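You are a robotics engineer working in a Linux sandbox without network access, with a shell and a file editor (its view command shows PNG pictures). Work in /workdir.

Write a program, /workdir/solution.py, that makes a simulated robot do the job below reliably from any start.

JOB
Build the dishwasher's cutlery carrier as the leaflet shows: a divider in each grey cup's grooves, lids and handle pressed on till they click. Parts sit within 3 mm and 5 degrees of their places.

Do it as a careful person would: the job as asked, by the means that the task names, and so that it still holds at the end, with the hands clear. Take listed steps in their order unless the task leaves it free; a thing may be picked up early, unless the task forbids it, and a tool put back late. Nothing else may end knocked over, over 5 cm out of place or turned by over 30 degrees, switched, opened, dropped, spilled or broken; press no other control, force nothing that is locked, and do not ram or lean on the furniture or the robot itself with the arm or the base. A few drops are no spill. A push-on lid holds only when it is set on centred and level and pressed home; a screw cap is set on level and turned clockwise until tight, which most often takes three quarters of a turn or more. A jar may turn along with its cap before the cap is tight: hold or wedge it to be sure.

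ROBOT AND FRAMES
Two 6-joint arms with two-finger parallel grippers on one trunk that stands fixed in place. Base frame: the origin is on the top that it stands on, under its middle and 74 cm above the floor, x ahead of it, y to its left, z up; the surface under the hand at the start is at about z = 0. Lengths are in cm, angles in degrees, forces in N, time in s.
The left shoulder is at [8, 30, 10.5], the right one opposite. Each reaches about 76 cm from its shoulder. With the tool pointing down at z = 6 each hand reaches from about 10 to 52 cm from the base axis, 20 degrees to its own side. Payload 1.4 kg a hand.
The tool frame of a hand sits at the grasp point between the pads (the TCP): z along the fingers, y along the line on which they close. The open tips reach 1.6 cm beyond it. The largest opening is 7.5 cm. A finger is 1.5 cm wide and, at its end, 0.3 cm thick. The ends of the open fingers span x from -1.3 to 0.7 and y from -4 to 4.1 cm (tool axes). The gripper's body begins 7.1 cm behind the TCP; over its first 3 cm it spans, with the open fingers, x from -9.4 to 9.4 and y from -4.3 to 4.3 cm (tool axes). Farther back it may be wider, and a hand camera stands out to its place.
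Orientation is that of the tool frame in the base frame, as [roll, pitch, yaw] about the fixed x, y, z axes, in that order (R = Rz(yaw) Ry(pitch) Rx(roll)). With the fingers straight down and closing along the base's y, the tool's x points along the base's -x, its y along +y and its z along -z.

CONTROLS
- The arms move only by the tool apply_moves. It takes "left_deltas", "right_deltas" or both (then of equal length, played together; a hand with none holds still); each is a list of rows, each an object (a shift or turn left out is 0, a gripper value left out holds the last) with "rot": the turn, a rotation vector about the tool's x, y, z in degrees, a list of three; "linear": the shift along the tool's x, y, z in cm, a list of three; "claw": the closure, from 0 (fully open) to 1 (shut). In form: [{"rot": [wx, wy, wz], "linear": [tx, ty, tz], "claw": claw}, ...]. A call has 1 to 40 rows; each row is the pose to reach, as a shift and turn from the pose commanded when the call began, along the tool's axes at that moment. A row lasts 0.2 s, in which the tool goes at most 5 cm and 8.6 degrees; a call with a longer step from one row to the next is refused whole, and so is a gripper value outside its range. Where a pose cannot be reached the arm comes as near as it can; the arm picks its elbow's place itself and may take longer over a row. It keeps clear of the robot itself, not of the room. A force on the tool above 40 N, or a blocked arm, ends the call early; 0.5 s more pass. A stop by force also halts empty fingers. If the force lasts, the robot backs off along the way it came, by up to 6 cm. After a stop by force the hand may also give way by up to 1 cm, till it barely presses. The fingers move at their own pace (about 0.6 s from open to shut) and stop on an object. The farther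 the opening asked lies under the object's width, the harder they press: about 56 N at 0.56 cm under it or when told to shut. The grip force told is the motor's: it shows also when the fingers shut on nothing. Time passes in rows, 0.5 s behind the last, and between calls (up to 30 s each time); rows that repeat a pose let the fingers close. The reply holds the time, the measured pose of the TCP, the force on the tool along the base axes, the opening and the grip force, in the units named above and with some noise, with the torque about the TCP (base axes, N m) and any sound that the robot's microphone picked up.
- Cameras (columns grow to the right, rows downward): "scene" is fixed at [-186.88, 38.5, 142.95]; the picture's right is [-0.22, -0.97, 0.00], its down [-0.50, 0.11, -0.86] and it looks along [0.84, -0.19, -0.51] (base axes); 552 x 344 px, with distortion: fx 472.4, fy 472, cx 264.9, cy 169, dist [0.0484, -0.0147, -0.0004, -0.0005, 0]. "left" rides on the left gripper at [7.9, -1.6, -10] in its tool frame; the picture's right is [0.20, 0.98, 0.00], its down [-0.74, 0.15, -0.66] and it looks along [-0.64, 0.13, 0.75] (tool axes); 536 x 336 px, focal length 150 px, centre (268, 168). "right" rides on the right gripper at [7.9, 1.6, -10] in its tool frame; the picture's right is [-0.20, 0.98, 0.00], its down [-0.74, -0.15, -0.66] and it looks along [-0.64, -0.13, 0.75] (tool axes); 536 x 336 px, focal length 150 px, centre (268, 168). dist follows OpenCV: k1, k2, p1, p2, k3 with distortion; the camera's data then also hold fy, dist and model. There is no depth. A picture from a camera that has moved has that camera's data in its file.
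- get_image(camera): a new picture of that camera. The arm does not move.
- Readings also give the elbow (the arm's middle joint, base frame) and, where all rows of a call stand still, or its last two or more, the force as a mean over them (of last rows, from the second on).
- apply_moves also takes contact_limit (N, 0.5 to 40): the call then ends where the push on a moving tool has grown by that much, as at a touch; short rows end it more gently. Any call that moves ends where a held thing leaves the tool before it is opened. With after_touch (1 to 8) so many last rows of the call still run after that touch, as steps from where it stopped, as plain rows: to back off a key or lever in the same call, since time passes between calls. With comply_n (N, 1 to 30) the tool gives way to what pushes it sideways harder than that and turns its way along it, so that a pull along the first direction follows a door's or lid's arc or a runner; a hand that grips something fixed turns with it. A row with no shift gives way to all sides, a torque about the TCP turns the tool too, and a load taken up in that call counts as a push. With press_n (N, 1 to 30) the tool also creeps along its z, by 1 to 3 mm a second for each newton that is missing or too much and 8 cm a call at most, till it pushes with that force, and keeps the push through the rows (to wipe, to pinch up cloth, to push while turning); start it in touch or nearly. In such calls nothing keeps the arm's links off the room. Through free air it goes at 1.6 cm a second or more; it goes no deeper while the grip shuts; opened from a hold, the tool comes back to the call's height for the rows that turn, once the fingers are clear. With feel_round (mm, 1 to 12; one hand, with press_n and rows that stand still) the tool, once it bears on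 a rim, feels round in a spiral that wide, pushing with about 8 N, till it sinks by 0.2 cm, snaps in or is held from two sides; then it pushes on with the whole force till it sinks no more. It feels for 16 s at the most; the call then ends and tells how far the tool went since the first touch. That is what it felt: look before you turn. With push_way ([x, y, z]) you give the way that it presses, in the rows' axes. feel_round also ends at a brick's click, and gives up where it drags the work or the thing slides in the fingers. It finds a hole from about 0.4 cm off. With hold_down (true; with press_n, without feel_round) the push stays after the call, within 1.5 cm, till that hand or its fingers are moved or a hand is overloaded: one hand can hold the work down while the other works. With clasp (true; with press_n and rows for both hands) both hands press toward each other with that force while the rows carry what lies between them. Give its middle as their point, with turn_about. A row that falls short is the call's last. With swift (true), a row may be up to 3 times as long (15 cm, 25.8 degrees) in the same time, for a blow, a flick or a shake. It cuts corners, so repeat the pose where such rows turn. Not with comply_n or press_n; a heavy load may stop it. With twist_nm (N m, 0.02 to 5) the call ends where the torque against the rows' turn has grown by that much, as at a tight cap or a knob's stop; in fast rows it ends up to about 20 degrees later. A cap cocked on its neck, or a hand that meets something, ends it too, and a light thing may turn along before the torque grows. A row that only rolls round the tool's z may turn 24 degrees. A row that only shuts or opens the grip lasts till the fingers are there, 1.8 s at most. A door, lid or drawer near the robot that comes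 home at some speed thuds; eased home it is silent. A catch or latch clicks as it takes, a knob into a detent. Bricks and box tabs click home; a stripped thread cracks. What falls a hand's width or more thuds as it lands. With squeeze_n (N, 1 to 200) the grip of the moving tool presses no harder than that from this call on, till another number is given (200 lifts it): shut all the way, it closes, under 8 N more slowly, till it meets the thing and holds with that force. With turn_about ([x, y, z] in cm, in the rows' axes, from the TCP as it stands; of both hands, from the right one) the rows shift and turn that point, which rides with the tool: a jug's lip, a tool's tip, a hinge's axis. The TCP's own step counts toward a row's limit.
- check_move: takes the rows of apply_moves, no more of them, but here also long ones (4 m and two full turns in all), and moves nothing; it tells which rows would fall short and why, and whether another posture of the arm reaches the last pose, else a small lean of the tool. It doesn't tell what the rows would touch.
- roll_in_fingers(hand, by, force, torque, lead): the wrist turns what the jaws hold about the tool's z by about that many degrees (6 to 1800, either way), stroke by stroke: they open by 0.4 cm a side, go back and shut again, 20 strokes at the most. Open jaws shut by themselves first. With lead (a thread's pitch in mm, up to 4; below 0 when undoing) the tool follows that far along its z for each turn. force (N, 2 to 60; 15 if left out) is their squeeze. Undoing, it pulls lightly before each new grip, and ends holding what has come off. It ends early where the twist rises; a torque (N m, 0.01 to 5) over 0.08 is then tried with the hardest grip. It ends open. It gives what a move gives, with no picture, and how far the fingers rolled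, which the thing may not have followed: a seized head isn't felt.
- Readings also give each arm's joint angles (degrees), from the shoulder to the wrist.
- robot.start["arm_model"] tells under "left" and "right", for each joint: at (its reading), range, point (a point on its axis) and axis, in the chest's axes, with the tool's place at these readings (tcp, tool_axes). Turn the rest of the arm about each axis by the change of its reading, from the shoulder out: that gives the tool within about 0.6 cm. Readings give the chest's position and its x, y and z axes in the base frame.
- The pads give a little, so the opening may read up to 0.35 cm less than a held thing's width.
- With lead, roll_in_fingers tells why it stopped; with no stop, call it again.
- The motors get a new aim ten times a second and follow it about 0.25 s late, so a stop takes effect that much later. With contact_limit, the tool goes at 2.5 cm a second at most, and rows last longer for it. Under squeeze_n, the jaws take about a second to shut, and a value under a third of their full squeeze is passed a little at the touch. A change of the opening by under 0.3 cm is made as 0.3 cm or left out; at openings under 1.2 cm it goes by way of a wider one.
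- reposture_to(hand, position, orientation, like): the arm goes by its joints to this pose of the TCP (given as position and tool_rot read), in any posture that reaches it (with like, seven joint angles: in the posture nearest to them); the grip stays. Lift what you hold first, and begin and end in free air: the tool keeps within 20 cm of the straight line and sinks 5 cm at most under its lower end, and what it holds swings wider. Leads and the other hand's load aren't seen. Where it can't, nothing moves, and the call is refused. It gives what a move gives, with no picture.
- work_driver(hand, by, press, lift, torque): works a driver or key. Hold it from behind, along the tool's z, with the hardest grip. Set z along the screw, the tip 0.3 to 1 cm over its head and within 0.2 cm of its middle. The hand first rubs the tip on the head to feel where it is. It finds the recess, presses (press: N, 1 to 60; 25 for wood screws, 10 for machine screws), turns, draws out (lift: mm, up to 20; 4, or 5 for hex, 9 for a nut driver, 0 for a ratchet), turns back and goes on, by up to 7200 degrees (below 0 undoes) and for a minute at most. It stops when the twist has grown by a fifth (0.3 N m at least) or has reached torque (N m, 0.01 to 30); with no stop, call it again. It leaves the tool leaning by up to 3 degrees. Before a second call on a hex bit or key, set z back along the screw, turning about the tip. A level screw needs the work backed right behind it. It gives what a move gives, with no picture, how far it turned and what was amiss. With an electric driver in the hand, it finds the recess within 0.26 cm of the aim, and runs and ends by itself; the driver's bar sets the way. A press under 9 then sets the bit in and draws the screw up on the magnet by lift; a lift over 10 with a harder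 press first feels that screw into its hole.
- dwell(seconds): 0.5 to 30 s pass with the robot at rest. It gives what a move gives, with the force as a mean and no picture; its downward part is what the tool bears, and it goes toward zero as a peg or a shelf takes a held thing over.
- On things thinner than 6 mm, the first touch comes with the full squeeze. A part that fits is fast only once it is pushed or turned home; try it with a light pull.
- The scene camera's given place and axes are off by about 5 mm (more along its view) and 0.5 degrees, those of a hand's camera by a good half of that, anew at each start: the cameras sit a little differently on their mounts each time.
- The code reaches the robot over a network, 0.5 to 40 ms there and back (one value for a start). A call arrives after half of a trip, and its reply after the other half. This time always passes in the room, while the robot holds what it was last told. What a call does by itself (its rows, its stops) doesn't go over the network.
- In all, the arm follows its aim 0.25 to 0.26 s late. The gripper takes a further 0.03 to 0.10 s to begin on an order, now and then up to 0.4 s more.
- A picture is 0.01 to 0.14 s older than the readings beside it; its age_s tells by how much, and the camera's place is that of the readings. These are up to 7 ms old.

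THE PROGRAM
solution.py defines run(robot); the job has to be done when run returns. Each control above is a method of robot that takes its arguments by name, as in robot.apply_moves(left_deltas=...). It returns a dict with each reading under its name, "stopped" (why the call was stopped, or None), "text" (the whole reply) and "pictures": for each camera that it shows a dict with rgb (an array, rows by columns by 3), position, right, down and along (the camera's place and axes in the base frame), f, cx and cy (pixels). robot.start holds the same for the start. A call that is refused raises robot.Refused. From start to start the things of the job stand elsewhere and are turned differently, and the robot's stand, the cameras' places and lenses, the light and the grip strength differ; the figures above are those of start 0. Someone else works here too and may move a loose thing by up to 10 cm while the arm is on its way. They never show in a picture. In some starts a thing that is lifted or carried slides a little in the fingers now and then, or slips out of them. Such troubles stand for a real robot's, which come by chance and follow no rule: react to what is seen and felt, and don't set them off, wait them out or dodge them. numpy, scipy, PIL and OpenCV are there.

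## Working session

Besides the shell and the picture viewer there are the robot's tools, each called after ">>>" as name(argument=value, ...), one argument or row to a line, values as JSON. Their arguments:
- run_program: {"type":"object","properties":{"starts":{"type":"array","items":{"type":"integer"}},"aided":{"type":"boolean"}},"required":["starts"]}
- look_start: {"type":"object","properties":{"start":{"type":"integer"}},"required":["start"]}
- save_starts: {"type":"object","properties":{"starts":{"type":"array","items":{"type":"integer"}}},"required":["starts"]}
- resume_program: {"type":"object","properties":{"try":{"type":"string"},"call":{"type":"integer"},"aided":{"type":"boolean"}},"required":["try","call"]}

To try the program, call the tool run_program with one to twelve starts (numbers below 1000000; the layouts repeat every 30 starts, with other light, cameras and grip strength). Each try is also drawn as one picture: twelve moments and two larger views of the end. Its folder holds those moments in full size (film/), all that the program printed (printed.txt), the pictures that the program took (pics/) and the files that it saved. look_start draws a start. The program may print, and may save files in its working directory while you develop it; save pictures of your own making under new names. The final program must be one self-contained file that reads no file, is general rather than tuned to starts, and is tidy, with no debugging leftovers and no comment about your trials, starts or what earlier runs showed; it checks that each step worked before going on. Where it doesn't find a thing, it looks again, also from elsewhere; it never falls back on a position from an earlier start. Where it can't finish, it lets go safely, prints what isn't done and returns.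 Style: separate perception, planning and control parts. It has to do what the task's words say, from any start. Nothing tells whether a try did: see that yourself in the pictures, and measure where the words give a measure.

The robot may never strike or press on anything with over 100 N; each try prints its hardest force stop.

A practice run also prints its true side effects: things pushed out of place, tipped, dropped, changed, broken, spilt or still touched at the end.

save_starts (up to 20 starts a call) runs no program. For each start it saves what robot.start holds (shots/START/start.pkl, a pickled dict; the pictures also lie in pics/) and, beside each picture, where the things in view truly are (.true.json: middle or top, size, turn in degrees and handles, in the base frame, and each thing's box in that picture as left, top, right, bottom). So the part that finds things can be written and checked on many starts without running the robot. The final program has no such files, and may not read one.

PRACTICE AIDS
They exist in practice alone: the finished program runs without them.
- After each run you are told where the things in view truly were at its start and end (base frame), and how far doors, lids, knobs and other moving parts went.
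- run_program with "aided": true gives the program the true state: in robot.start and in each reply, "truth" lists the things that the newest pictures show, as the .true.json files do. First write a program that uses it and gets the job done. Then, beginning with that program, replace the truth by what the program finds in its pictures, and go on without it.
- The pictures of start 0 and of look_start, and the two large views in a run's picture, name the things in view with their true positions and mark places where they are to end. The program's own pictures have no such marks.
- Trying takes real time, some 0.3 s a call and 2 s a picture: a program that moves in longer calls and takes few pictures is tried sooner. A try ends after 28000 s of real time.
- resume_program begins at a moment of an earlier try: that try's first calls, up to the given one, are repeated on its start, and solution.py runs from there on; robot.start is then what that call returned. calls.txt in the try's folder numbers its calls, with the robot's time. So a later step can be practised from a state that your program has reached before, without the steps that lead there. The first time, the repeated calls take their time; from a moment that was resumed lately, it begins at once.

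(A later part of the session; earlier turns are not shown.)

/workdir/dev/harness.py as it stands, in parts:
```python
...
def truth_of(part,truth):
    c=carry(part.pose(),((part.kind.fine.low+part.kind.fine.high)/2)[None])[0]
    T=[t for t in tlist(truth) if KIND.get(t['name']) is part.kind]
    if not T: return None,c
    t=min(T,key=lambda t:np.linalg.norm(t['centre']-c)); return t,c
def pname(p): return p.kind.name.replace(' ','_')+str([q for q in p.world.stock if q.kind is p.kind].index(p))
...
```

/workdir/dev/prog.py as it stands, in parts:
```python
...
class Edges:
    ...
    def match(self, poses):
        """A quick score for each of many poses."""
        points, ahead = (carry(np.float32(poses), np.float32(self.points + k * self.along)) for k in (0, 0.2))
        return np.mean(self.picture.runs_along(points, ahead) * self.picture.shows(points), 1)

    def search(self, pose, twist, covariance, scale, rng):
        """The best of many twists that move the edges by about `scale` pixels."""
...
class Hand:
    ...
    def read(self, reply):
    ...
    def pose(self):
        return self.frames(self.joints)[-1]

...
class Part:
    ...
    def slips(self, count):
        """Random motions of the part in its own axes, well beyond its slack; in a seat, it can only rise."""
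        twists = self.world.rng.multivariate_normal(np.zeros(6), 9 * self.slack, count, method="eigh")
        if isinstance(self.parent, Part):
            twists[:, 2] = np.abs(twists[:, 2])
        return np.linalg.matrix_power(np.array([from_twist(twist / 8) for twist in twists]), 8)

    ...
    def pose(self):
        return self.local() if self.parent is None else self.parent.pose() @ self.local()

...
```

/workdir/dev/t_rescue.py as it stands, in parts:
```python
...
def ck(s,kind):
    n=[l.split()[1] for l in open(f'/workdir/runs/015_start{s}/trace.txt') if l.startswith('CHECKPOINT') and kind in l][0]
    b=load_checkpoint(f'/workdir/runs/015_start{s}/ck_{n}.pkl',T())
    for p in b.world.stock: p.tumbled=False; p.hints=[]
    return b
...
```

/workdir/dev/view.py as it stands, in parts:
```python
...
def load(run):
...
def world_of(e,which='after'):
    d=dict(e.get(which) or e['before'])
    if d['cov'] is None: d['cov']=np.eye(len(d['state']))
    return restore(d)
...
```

```bash
cd /workdir/dev && cat > t_liderr.py <<'E'
from view import *
import glob,re
for d in sorted(glob.glob('/workdir/runs/0[12][0-9]_start*/log.pkl')):
    run=d.split('/')[-2]
    if int(run[:3])<15: continue
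    P=[e for e in pickle.load(open(d,'rb')) if e['kind']=='pic']; L=open(d.replace('log.pkl','trace.txt')).read().split('\n'); res=[]; slips=[]
    for i,l in enumerate(L):
        if re.search(r'\] level',l):
            pics=[int(re.match(r'  pic(\d+)',x)[1]) for x in L[max(i-14,0):i] if x.startswith('  pic') and 'lid' in x.split('others')[0]]
            if len(pics)<2 or 'lid' not in L[i-1].split('others')[0] or int(run[:3])==24: continue
            e=P[pics[-2]]
            if not e['truth'] or 'after' not in e: continue
            w=world_of(e); lid,cup=[w.stock[k] for k in e['wanted']][:2]
            (t1,c1),(t2,c2)=truth_of(lid,e['truth']),truth_of(cup,e['truth'])
            if not t1 or not t2: continue
            T=w.hands[e['h']].pose(); R=cup.pose()[:3,:3]; R=R*[np.sign(R[:,0]@T[:3,0]),np.sign(R[:,0]@T[:3,0]),1]
            a=R.T@(c1-t1['centre']-c2+t2['centre']); res.append('%+.2f,%+.2f%s'%(a[0],a[1],'X' if 'failed' in ' '.join(L[i:i+10]) else ''))
        if m:=re.match(r'  SLIP ((grey|green)_cup\d|divider\d|\w+_lid\d)',l):
            k=next(int(re.match(r'  pic(\d+)',x)[1]) for x in L[i:] if x.startswith('  pic')); e=P[k]; w=world_of(e); p=[p for p in w.stock if pname(p)==m[1]][0]
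            if isinstance(p.parent,Part) and e['truth']:
                t,c=truth_of(p,e['truth']); slips.append('%s#%d%s z %.2f true %s'%(m[1],k,'W' if w.stock.index(p) in e['wanted'] else '',c[2],t and '%.2f/%d'%(t['centre'][2],t['tilt'])))
    print(run,' '.join(res[:6]),'|','; '.join(slips[:5]))
E
python3 t_liderr.py
```

```text
015_start35 -0.01,+0.00 -0.32,+0.06 -0.05,+0.08 -0.08,+0.01 | grey_cup2#73 z 5.22 true 5.40/0; grey_cup2#75 z 5.51 true 5.40/0; grey_cup0#78 z 5.44 true 5.40/0
015_start36 -0.07,+0.06 -0.38,-0.01 +0.06,+0.02 +0.13,-0.06 | grey_cup1#73 z 5.35 true 5.40/0; grey_cup2#78 z 5.28 true 5.40/0; grey_cup1#83 z 5.36 true 5.40/0; green_cup0#90 z 5.43 true 5.40/0; green_cup0#97W z 5.38 true 5.40/0
015_start38 -0.28,+0.01X -0.42,+0.09 +0.05,+0.03 +0.02,+0.02 -0.02,+0.08 | grey_cup1#79 z 5.39 true 5.40/0; grey_cup1#87 z 5.48 true 5.40/0
015_start43 +0.10,-0.01 -0.37,+0.13 -0.15,+0.13 -0.11,-0.02 | divider1#53W z 5.75 true 5.70/5; grey_cup0#78 z 5.41 true 5.40/0; grey_cup0#83 z 5.36 true 5.40/0
015_start45 -0.09,+0.07 -0.12,+0.08 +0.05,-0.13 +0.02,+0.01 | grey_cup1#81 z 5.59 true 5.40/0
015_start46 -0.04,+0.11 +0.06,-0.06 -0.04,+0.12 -0.10,+0.06 | green_cup0#98 z 5.37 true 5.40/0
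015_start51 +0.01,+0.09 -0.34,+0.10X -0.37,-0.06 +0.04,+0.02 +0.29,+0.22 | grey_cup2#86 z 5.41 true 5.40/0; green_cup0#96 z 5.44 true 5.40/0; slotted_lid0#104 z 11.13 true 11.10/0; green_cup0#105W z 5.47 true 5.40/0
015_start55 -0.27,+0.01 -0.03,+0.08 -0.41,-0.02X -0.41,-0.07X -0.33,-0.05X -0.39,-0.09X | grey_cup2#84 z 5.46 true 5.40/0; grey_cup0#91 z 5.52 true 5.40/0; grey_cup0#95 z 5.46 true 5.40/0; grey_cup0#104W z 6.01 true 5.40/0; green_cup0#112 z 5.50 true 5.40/0
016_start0  | 
016_start12  | 
016_start17  | 
016_start23  | 
016_start26  | 
016_start28  | 
016_start5  | 
016_start9  | 
017_start0  | 
017_start14 +0.11,+0.02 | 
017_start23  | 
017_start5  | 
019_start70  | 
019_start71 -0.11,-0.07 -0.10,+0.11 -0.02,+0.06 +0.13,+0.01 | 
019_start72  | 
019_start73  | 
019_start74  | 
019_start77  | 
019_start78  | 
019_start79 -0.06,+0.00 -0.02,+0.04 -0.36,+0.03 | 
020_start70 +0.07,-0.03 +0.00,+0.10 +0.07,-0.00 +0.00,-0.00 | 
020_start71 +0.08,-0.02 -0.01,+0.08 -0.04,+0.07 -0.10,-0.00 | 
020_start72 -0.03,-0.05 -0.18,+0.02 +0.04,+0.11 +0.13,-0.05 | 
020_start73 +0.01,+0.01 +0.02,+0.07 -0.08,-0.08 -0.07,-0.05 | 
020_start74 +0.05,+0.12 +0.01,-0.05 -0.27,+0.06 -0.12,-0.03 | 
020_start77  | grey_cup0#80 z 7.35 true 5.40/0; grey_cup1#205 z 7.20 true 5.40/0
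020_start78  | 
020_start79 +0.08,+0.13 -0.06,+0.04X -0.06,+0.07 -0.01,+0.02 +0.14,+0.01 | 
021_start72 -0.08,+0.05 -0.10,-0.02 -0.00,-0.02 +0.08,-0.02 | 
021_start78  | 
021_start80 +0.03,+0.15 -0.09,+0.00 +0.02,-0.01 -0.09,+0.03 | 
021_start81 +0.04,+0.08 -0.07,+0.07 -0.05,-0.02 +0.09,+0.16 | 
021_start83  | 
021_start86 +0.19,-0.08 -0.07,+0.04 -0.01,+0.12 -0.03,-0.05 | grey_cup0#77W z 5.84 true 5.60/4
021_start87 -0.08,-0.03 +0.05,+0.05 -0.09,-0.04 +0.01,-0.05 | 
021_start89 +0.04,+0.10 -0.01,+0.05 -0.01,-0.07 +0.09,+0.02 | 
023_start104 -0.12,+0.06 -0.27,+0.03 +0.06,-0.07 -0.25,-0.06 | grey_cup2#99W z 6.03 true 5.60/4; grey_cup1#124 z 6.25 true 5.40/0; grey_cup1#135 z 6.60 true 5.40/0
023_start107 -0.01,+0.05 -0.17,-0.01 -0.34,+0.06 +0.17,-0.00 | 
023_start95 -0.01,+0.02 +0.03,-0.00 -0.04,+0.01 -0.01,-0.01 | 
024_start104  | 
024_start107  | green_cup0#139 z 5.77 true 5.40/0; green_cup0#177W z 6.38 true 5.40/0; green_cup0#189W z 7.33 true 5.40/0; green_cup0#208W z 8.33 true 5.40/0; green_cup0#291W z 10.25 true 5.40/0
024_start55  | grey_cup1#112 z 5.85 true 5.40/0
024_start72  | 
024_start77  | 
024_start86  | 
```

```bash
cd /workdir; wc -l src/*.py; cat src/g_job.py
```

```text
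   240 src/a_geometry.py
   153 src/b_parts.py
   534 src/c_perception.py
   256 src/d_search.py
   569 src/e_planning.py
   151 src/f_control.py
   467 src/g_job.py
  2370 total
# ======================================================================================
# The job
# ======================================================================================

class Builder:
    """Works through the leaflet, checking each step and looking again when one fails."""

    EASY = 4.5

    def __init__(self, robot):
        self.world = world = World()
        self.arms = {hand: Arm(robot, world, side) for side, hand in world.hands.items()}
        self.frame, self.seats, self.racks, self.setbacks = world.add(FRAME), [], {}, 0
        for kind in [GREEN_CUP, GREEN_LID] + [BLUE_LID] * 3:
            world.add(kind)
        for kind, stand, xs in ((DIVIDER, DIVIDER_STAND, (-DIVIDER_PITCH, 0, DIVIDER_PITCH)),
                                (HANDLE, HANDLE_STAND, (0,))):
            holder = world.add(stand)
            for x in xs:
                rack = Seat(kind, holder, shift(x, 0, STAND_FLOOR), stand.plain.high[2] - STAND_FLOOR,
                            spread(0.1, 0.07, 0.02, 1, 0.2, 0.5))
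                rack.fill(world.add(kind))
                self.racks[rack.part] = rack
        for kind in [LEAFLET] + [GREY_CUP] * 3:
            world.add(kind)

    def note(self, *words):
        pass

    # Looking

    def survey(self):
        """Sweeps both cameras over the table and finds what is on it."""
        pictures = []
        for arm in self.arms.values():
            arm.rise()
        for hand, arm in self.arms.items():
            for count, view in enumerate(SWEEP):
                arm.follow([arm.aim, survey_joints(hand.sign, *view)])
                pictures.append(arm.picture())
                if count < 3:
                    self.world.measure_mount(hand, pictures[-1])
            arm.follow([arm.aim, parked_joints(hand.sign)])
        calibrate(self.world, pictures)
        for root in self.world.missing():
            find(self.world, pictures, root)

    def look_round(self, point):
        """Pictures of a place on the table from close by, from three sides."""
        hands = [hand for hand in self.arms if not self.world.load(hand)]
        arm, pictures = self.use(max(hands, key=lambda hand: hand.sign * point[1])), []
        targets = np.r_[point[:2], 2.5] + CUBE * [8, 8, 2.5]
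        for bearing in self.world.rng.uniform(0, 120) + np.array([0, 120, 240]):
            if self.face(arm, targets, turn("z", bearing)[:3, :3] @ [0.6, 0, 0.8]):
                arm.look()
                pictures.append(arm.latest)
        return pictures

    def face(self, arm, targets, direction):
        """Brings an arm's camera round to show the targets along a direction, and tells whether there was room."""
        for joints in best_views(self.world, arm.picture(), targets, direction)[::15]:
            with contextlib.suppress(Setback):
                arm.travel(joints)
                return True
        return False

    def look_over(self):
        """Yields batches of pictures of the whole table, from fresh viewpoints."""
        for hand in self.arms:
            if not self.world.load(hand):
                arm, pictures = self.use(hand), []
                for view in SWEEP:
                    arm.travel(survey_joints(hand.sign, *view + self.world.rng.uniform(-12, 3, 2)))
                    arm.look()
                    pictures.append(arm.latest)
                yield pictures

    def searches(self, root):
        """Yields ever more pictures of where a missing thing may be, the place that they show and how strict to be."""
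        close, wide = [], []
        for _ in range(2 * bool(root.hints)):
            close += self.look_round(root.hints[-1])
            yield close, root.hints[-1], 1.6
        for batch in self.look_over():
            wide += batch
            yield close + wide, None, 1.3
        if root.hints and root.kind in CARRIED:
            place = likeliest_place(self.world, wide, root)
            yield self.look_round(place), place, 1.6
            yield close, root.hints[-1], 1.0
        yield close + wide, None, 1.0

    def seek(self, root, seat=None):
        """Looks for a missing thing: round the place where it last was, then over the whole table."""
        seats = [seat for seat in (seat, self.racks.get(root))
                 if seat and seat.kind is root.kind and seat.holder.root().found]
        if not any(pictures and find(self.world, pictures, root, near, seats, strictness)
                   for pictures, near, strictness in self.searches(root)):
            raise Setback(f"cannot find the {root.kind.name}")

    def confirm(self, arms, *parts):
        """Looks at parts; a thing on the table that no camera shows where it should be counts as lost."""
        fits = [item for arm in arms for item in arm.look(*parts).items()]
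        for root in {part.root() for part in parts}:
            own = [fit for part, fit in fits if part.root() is root]
            shown = any(fit.good() for fit in own) or mean_score(own) > 0.55
            if root.parent is None and not shown and sum(fit.size for fit in own) > 40:
                root.lose()
                raise Setback(f"the {root.kind.name} is not where it was")

    def watcher(self, arm, entry):
        """Brings the other arm's camera round to watch an entry from the side, if there is room for it."""
        other, poses = self.arms[self.world.other(arm.hand)], np.array([entry.poised(), entry.pose(entry.seat.depth)])
        targets = carry(poses, entry.seat.kind.outline).reshape(-1, 3)
        return [other] if self.face(other, targets, arm.hand.pose()[:3, 1]) else []

    # Handling

    def use(self, hand):
        """The arm of that hand, the other one having made way."""
        self.park(self.world.other(hand))
        return self.arms[hand]

    def park(self, hand):
        if np.abs(hand.joints - parked_joints(hand.sign)).max() > 5:
            self.arms[hand].travel(parked_joints(hand.sign))

    def pinch(self, arm, part, grip):
        arm.travel(arm.joints_for(part.pose() @ grip.pose @ grip.back), grip.opening)
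        self.confirm([arm], part)
        if np.linalg.norm((inverse(arm.hand.pose()) @ part.pose() @ grip.pose @ grip.back)[:2, 3]) > 0.9:
            arm.slide(part.pose() @ grip.pose @ grip.back)
            self.confirm([arm], part)
        arm.slide(part.pose() @ grip.pose @ shift(*0.65 * grip.back[:3, 3]))
        try:
            self.confirm([arm], part)
            arm.settle(part.pose() @ grip.pose, 0.2, tries=1 if grip.makeshift else 3)
            arm.grip()
            self.note("width", arm.hand.opening)
            if not arm.holds(grip):
                self.rethink(part, grip)
                raise Setback(f"missed the {part.kind.name}")
        except Setback:
            self.withdraw(arm, grip)
            raise
        arm.hand.grip = grip

    @staticmethod
    def rethink(part, grip):
        """A missed thing has to be looked for, but a tumbled cup whose rim is not there lies the other way up."""
        if part.kind in CUPS and part.tumbled and grip.width < 1 and not isinstance(part.parent, Part):
            part.upend()
        elif part.root().parent is None:
            part.root().lose()

    def withdraw(self, arm, grip):
        arm.set_opening(grip.opening)
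        arm.slide(arm.hand.pose() @ grip.back)

    def grasp(self, arm, part, grip):
        """Closes the fingers on a part, which from then on rides with that hand."""
        self.pinch(arm, part, grip)
        part.hints.clear()
        off = to_twist(inverse(arm.hand.pose()) @ part.pose() @ grip.pose) * [1, 0, 1, 0, 1, 0]
        part.put(arm.hand, from_twist(off) @ inverse(grip.pose),
                 spread(0.12, 0.04, 0.12, 0.4, 0.6, 0.4, about=grip.pose),
                 spread(0.2, 0.01, 0.4, 0.1, 4, 0.1, about=grip.pose))

    def take(self, arm, part, grip):
        """Lifts a part clear of whatever it is in; if it slides to the fingertips, it is put back."""
        rack = self.racks[part] if isinstance(part.parent, Part) else None
        self.grasp(arm, part, grip)
        start, held, room = part.pose(), part.local(), Room(self.world, arm.hand)
        for lift in range(4):
            arm.slide(raised(arm.hand.pose(), 3))
            arm.look(part)
            slid = (part.local() @ inverse(held))[2, 3]
            if lift == 0 and slid > 1.2 and self.setbacks < 4:
                arm.slide(raised(arm.hand.pose(), start[2, 3] - part.pose()[2, 3]), speed=0.8)
                if rack:
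                    rack.fill(part, 0.3)
                else:
                    part.lay(start)
                self.withdraw(arm, grip)
                raise Setback(f"the {part.kind.name} slid in the fingers")
            if room.gaps(carry(part.pose(), part.kind.dots)[None])[0] > 0.1:
                break

    def hand_over(self, step):
        """Passes the held part to the other hand, in mid-air."""
        part, giver, taker = step.part, self.use(step.part.parent), self.arms[step.hand]
        self.note("hand over", part.kind.name, step.hand.side, step.cost, step.grip.makeshift, step.grip.pose[:3, 3], step.place.pose[:3, 3])
        giver.travel(giver.joints_for(step.place.pose @ inverse(part.local())))
        giver.look(part)
        self.grasp(taker, part, step.grip)
        self.withdraw(giver, giver.hand.grip)
        self.park(giver.hand)
        taker.look(part)

    def set_down(self, arm, part, pose):
        arm.travel(arm.joints_for(raised(pose, 3) @ inverse(part.local())))
        arm.look(part)
        arm.slide(raised(pose, -0.1) @ inverse(part.local()), speed=1.0)
        part.lay(pose)

    def enter(self, arm, cameras, part, entry):
        """One attempt to bring the part from its waiting pose past the rims of the seat."""
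        def tool(pose):
            return pose @ inverse(part.local())

        tip, holder = (part.local() @ entry.flip @ entry.tip)[:3, 3], entry.seat.holder
        self.confirm(cameras, part, holder)
        arm.settle(tool(entry.poised()), 0.25, tip, 2)
        self.confirm(cameras, part, holder)
        arm.settle(tool(entry.poised()), 0.15, tip, 2)
        for paths in entry.stages():
            for speed, poses in paths:
                arm.slide(*map(tool, poses), speed=speed)
            for camera in cameras:
                camera.look(part, holder)
            self.note("level", entry.height(poses[-1]), entry.height(part.pose()), to_twist(inverse(entry.seat.pose() @ entry.flip) @ part.pose()) * [1, 1, 1, 57, 57, 57])
            if not entry.reached(part.pose(), poses[-1]):
                return False
        return True

    def lower(self, arm, part, seat, tool):
        """Takes a part that is inside its seat down to the bottom, where a lid or the handle has to click."""
        if seat.depth > GROOVE_DEPTH:
            self.park(self.world.other(arm.hand))
        if seat.depth > 1:
            arm.slide(raised(tool, -0.2), speed=1.0, contact_limit=12)
        return part.kind not in CLICKING or seat not in self.seats or arm.press(seat.pose()[:3, 3])

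    def insert(self, arm, part, entry):
        """Seats the held part. If it meets a rim, it is tried anew with more leeway and both cameras on it."""
        def tool(pose):
            return pose @ inverse(part.local())

        seat, arm.clicked = entry.seat, False
        arm.travel(arm.joints_for(tool(entry.approach()[0])))
        if part.kind is HANDLE:
            arm.look(part, seat.holder)
            arm.slide(tool(entry.waiting()))
        try:
            for leeway in (1, 1.2, 1.4, 1.7):
                entry = Entry(seat, entry.corner, entry.flip, leeway)
                cameras = [arm] + (self.watcher(arm, entry) if part.kind is HANDLE or leeway > 1 else [])
                if self.enter(arm, cameras, part, entry) and self.lower(arm, part, seat, tool(entry.pose(0))):
                    self.note("lowered", entry.height(part.pose()))
                    seat.fill(part, 0 if arm.clicked else 0.2 + max(entry.height(part.pose()), 0))
                    return
                self.note("attempt failed")
                arm.slide(tool(entry.pose(seat.depth + 0.5)), tool(entry.waiting()))
                arm.relax()
                for root in (part, seat.holder.root()):
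                    root.loosen(root.slack / 4)
            raise Setback(f"the {part.kind.name} does not go in")
        except Setback:
            if part.parent is arm.hand:
                self.use(arm.hand).slide(*map(tool, entry.approach()[::-1]))
            raise

    def carry_out(self, step):
        arm, part, place = self.use(step.hand), step.part, step.place
        self.note(part.kind.name, step.hand.side, "cost", step.cost, step.grip.pose[:3, 3], place and (place.entry.corner if place.entry else place.pose[:2, 3]))
        if part.parent is not step.hand:
            self.take(arm, part, step.grip)
        if place is None:
            return
        if place.entry:
            self.insert(arm, part, place.entry)
        else:
            self.set_down(arm, part, place.pose)
        self.withdraw(arm, step.grip)
        self.confirm([arm], part)

    def push_home(self, seat):
        """Grips a part that stands too high in its seat and takes it down."""
        part = seat.part
        seat.pushes += 1
        place = Place(raised(part.pose(), -seat.rise()), [part.pose()])
        step = Mover(self.world, part).direct([place])
        self.note("push home", part.kind.name, seat.rise(), step.cost)
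        if step.cost < np.inf:
            arm = self.use(step.hand)
            self.pinch(arm, part, step.grip)
            arm.clicked = False
            try:
                self.lower(arm, part, seat, raised(arm.hand.pose(), -seat.rise()))
                seat.fill(part, 0.3)
            finally:
                self.withdraw(arm, step.grip)
            self.confirm([arm], part)

    def haul(self, step):
        """Draws the carrier across the table by one of its parts."""
        arm, part = self.use(step.hand), step.part
        self.note("haul", part.kind.name, step.hand.side, step.cost, step.place.pose[:2, 3])
        self.pinch(arm, part, step.grip)
        to_tool, to_frame = (inverse(part.pose()) @ pose for pose in (arm.hand.pose(), self.frame.pose()))
        try:
            arm.slide(*[raised(pose, 0.15) @ to_tool for pose in step.place.way], speed=0.8, contact_limit=15)
        finally:
            pose = arm.hand.pose() @ inverse(to_tool) @ to_frame
            self.frame.lay(on_table(*pose[:2, 3], heading(pose)), 0.4)
            self.withdraw(arm, step.grip)
        self.confirm([arm], part, self.frame)

    def drag(self, step):
        """Draws a tumbled part into the open under the fingertips; where it ends up has to be seen."""
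        arm, part, grip = self.use(step.hand), step.part, step.grip
        self.note("drag", part.kind.name, step.hand.side, step.cost, part.pose()[:3, 3], step.place.pose[:3, 3], gap(part.pose(), step.place.pose)[1])
        arm.travel(arm.joints_for(part.pose() @ grip.pose @ grip.back), grip.opening)
        self.confirm([arm], part)
        motions = step.place.way @ inverse(step.place.way[0])
        tool = part.pose() @ grip.pose
        try:
            arm.settle(raised(tool, 0.6), 0.2, tries=2)
            arm.slide(*motions @ raised(tool, -1.5), speed=0.8, contact_limit=25)
        finally:
            part.lay(arm.hand.pose() @ inverse(grip.pose))
            part.lose()
            self.withdraw(arm, grip)
        self.setbacks += 1

    # The leaflet's order

    def next_seat(self):
        """The first empty seat."""
        if not self.seats:
            way = np.sign(np.cos(np.radians(heading(self.frame.pose()) - HANDY_YAW)))
            self.seats = [Seat(kind, self.frame, shift(way * BAY_PITCH * bay, 0, FRAME_FLOOR), FRAME_WALL - FRAME_FLOOR,
                               spread(0.06, 0.07, 0.02, 0.1, 0.1, 0.6))
                          for kind, bay in ((GREY_CUP, 1.5), (GREY_CUP, 0.5), (GREY_CUP, -0.5), (GREEN_CUP, -1.5))]
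        cups = [seat.part for seat in self.seats[:4]]
        if len(self.seats) == 4 and all(cups):
            snug = spread(0.03, 0.03, 0.02, 0.2, 0.2, 0.4)
            self.seats += [Seat(DIVIDER, cup, shift(0, 0, CUP_FLOOR), CUP_HEIGHT - CUP_FLOOR, snug) for cup in cups[:3]]
            self.seats += [Seat(kind, cup, shift(0, 0, CUP_HEIGHT - LID_SKIRT_HEIGHT), LID_SKIRT_HEIGHT, snug)
                           for cup, kind in zip(cups, [BLUE_LID] * 3 + [GREEN_LID])]
            self.seats += [Seat(HANDLE, self.frame, shift(0, 0, FRAME_FLOOR), SOCKET_TOP - FRAME_FLOOR,
                                spread(0.08, 0.08, 0.03, 1.5, 0.1, 0.3))]
        return next((seat for seat in self.seats if seat.part is None), None)

    def advance(self):
        """Does the next thing that the job needs. Returns False once nothing is left."""
        if not self.frame.found:
            self.seek(self.frame)
        seat = self.next_seat()
        proud = [other for other in self.seats if other.part and other.rise() > PROUD and other.pushes < 2]
        if proud and not any(map(self.world.load, self.arms)):
            self.push_home(proud[0])
            return True
        if seat is None:
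            return False
        spare = [part for part in self.world.stock
                 if part.kind is seat.kind and all(part is not other.part for other in self.seats)]
        held = next((part for part in spare if part.parent in self.arms), None)
        step = self.step_with(held, seat) if held else self.step_toward(spare, seat)
        if step.cost == np.inf:
            if held:
                self.let_go(self.arms[held.parent], held)
            raise Setback(f"no way to seat a {seat.kind.name}")
        if held and step.hand is not held.parent:
            self.hand_over(step)
        elif not step.drags:
            self.carry_out(step)
        elif step.part.root() is self.frame:
            self.haul(step)
        else:
            self.drag(step)
        self.setbacks *= seat.part is None
        return True

    def step_toward(self, spare, seat):
        """The next step while the hands are empty. A tumbled part comes first, as it may lie in the way."""
        for part in spare:
            if not part.root().found:
                self.seek(part.root(), seat)
        whim, tumbled = 0.7 * self.setbacks, [part for part in spare if part.parent is None and part.tumbled]
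        standing = [part for part in spare if part not in tumbled]
        step = first_possible([
            lambda: cheapest(self.step_up(part, seat, whim) for part in tumbled),
            lambda: self.step_on(standing, seat, whim) if standing else Step(),
            lambda: cheapest(choose_rescue(self.world, part, whim) for part in standing if self.setbacks)])
        if step.cost == np.inf:
            for part in spare:
                part.root().lose()
        return step

    def step_on(self, parts, seat, whim):
        """The step that takes a part toward the seat or, if that is awkward, the carrier to a handier place."""
        step = choose_step(self.world, parts, seat, whim)
        if step.cost > (2 * self.EASY if seat.kind in CUPS + LIDS else self.EASY):
            return first_possible([lambda: choose_haul(self.world, self.frame), lambda: step])
        return step

    def step_up(self, part, seat, whim):
        """The step that picks up a tumbled part, or draws it into the open if it is hard to get at."""
        step = first_possible([lambda: choose_step(self.world, [part], seat, whim),
                               lambda: choose_rescue(self.world, part, whim)])
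        if step.cost > 12 + whim or self.setbacks % 3 == 0 < self.setbacks:
            return first_possible([lambda: choose_drag(self.world, part, whim), lambda: step])
        return step

    def step_with(self, part, seat):
        """The next step with a part in hand: on to its seat if the grip allows, else to a fresh grip."""
        whim = 0.7 * self.setbacks
        seat_it = functools.partial(choose_step, self.world, [part], seat, whim)
        hand_over = functools.partial(choose_hand_over, self.world, part, seat, whim)
        put_away = functools.partial(self.put_away, part)
        if part.parent.grip.makeshift:
            return first_possible([put_away, hand_over] if part.kind in CUPS else [hand_over, put_away])
        if self.setbacks % 3 == 2:
            return first_possible([put_away, seat_it, hand_over])
        return first_possible([seat_it, hand_over, put_away] if part in self.racks else [seat_it, put_away, hand_over])

    def put_away(self, part):
        """The step that returns a held part to its stand or sets it on the table."""
        mover = Mover(self.world, part)
        return mover.direct(self.racks[part].places() if part in self.racks else mover.spots())

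    def work(self):
        for _ in range(80):
            try:
                if not self.advance():
                    return
            except (Setback, ValueError) as setback:
                print("Setback:", setback)
                self.note("SETBACK", repr(setback))
                self.setbacks += 1
            if self.setbacks > 12:
                return

    def let_go(self, arm, part):
        """Puts a held part away, or else lowers it onto what lies beneath."""
        with contextlib.suppress(Setback):
            step = self.put_away(part)
            if step.cost < np.inf:
                self.carry_out(step)
        if part.parent is arm.hand:
            with contextlib.suppress(Setback):
                arm.slide(raised(arm.hand.pose(), -carry(part.pose(), part.kind.dots)[:, 2].min()), contact_limit=6)
            part.lose()
            self.withdraw(arm, arm.hand.grip)

    def leave(self):
        """Lets go of anything still held, takes the hands away and tells what is left undone."""
        for hand, arm in self.arms.items():
            with contextlib.suppress(Setback):
                if part := self.world.load(hand):
                    self.let_go(arm, part)
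                self.park(hand)
        undone = [part.kind for part in self.world.stock if part.kind in CARRIED]
        for seat in self.seats:
            if seat.part and seat.rise() < PROUD:
                undone.remove(seat.kind)
        print("Not in place: " + ", ".join(kind.name for kind in undone) if undone else "The carrier is built.")


def run(robot):
    builder = Builder(robot)
    try:
        builder.survey()
        builder.work()
    finally:
        builder.leave()
```

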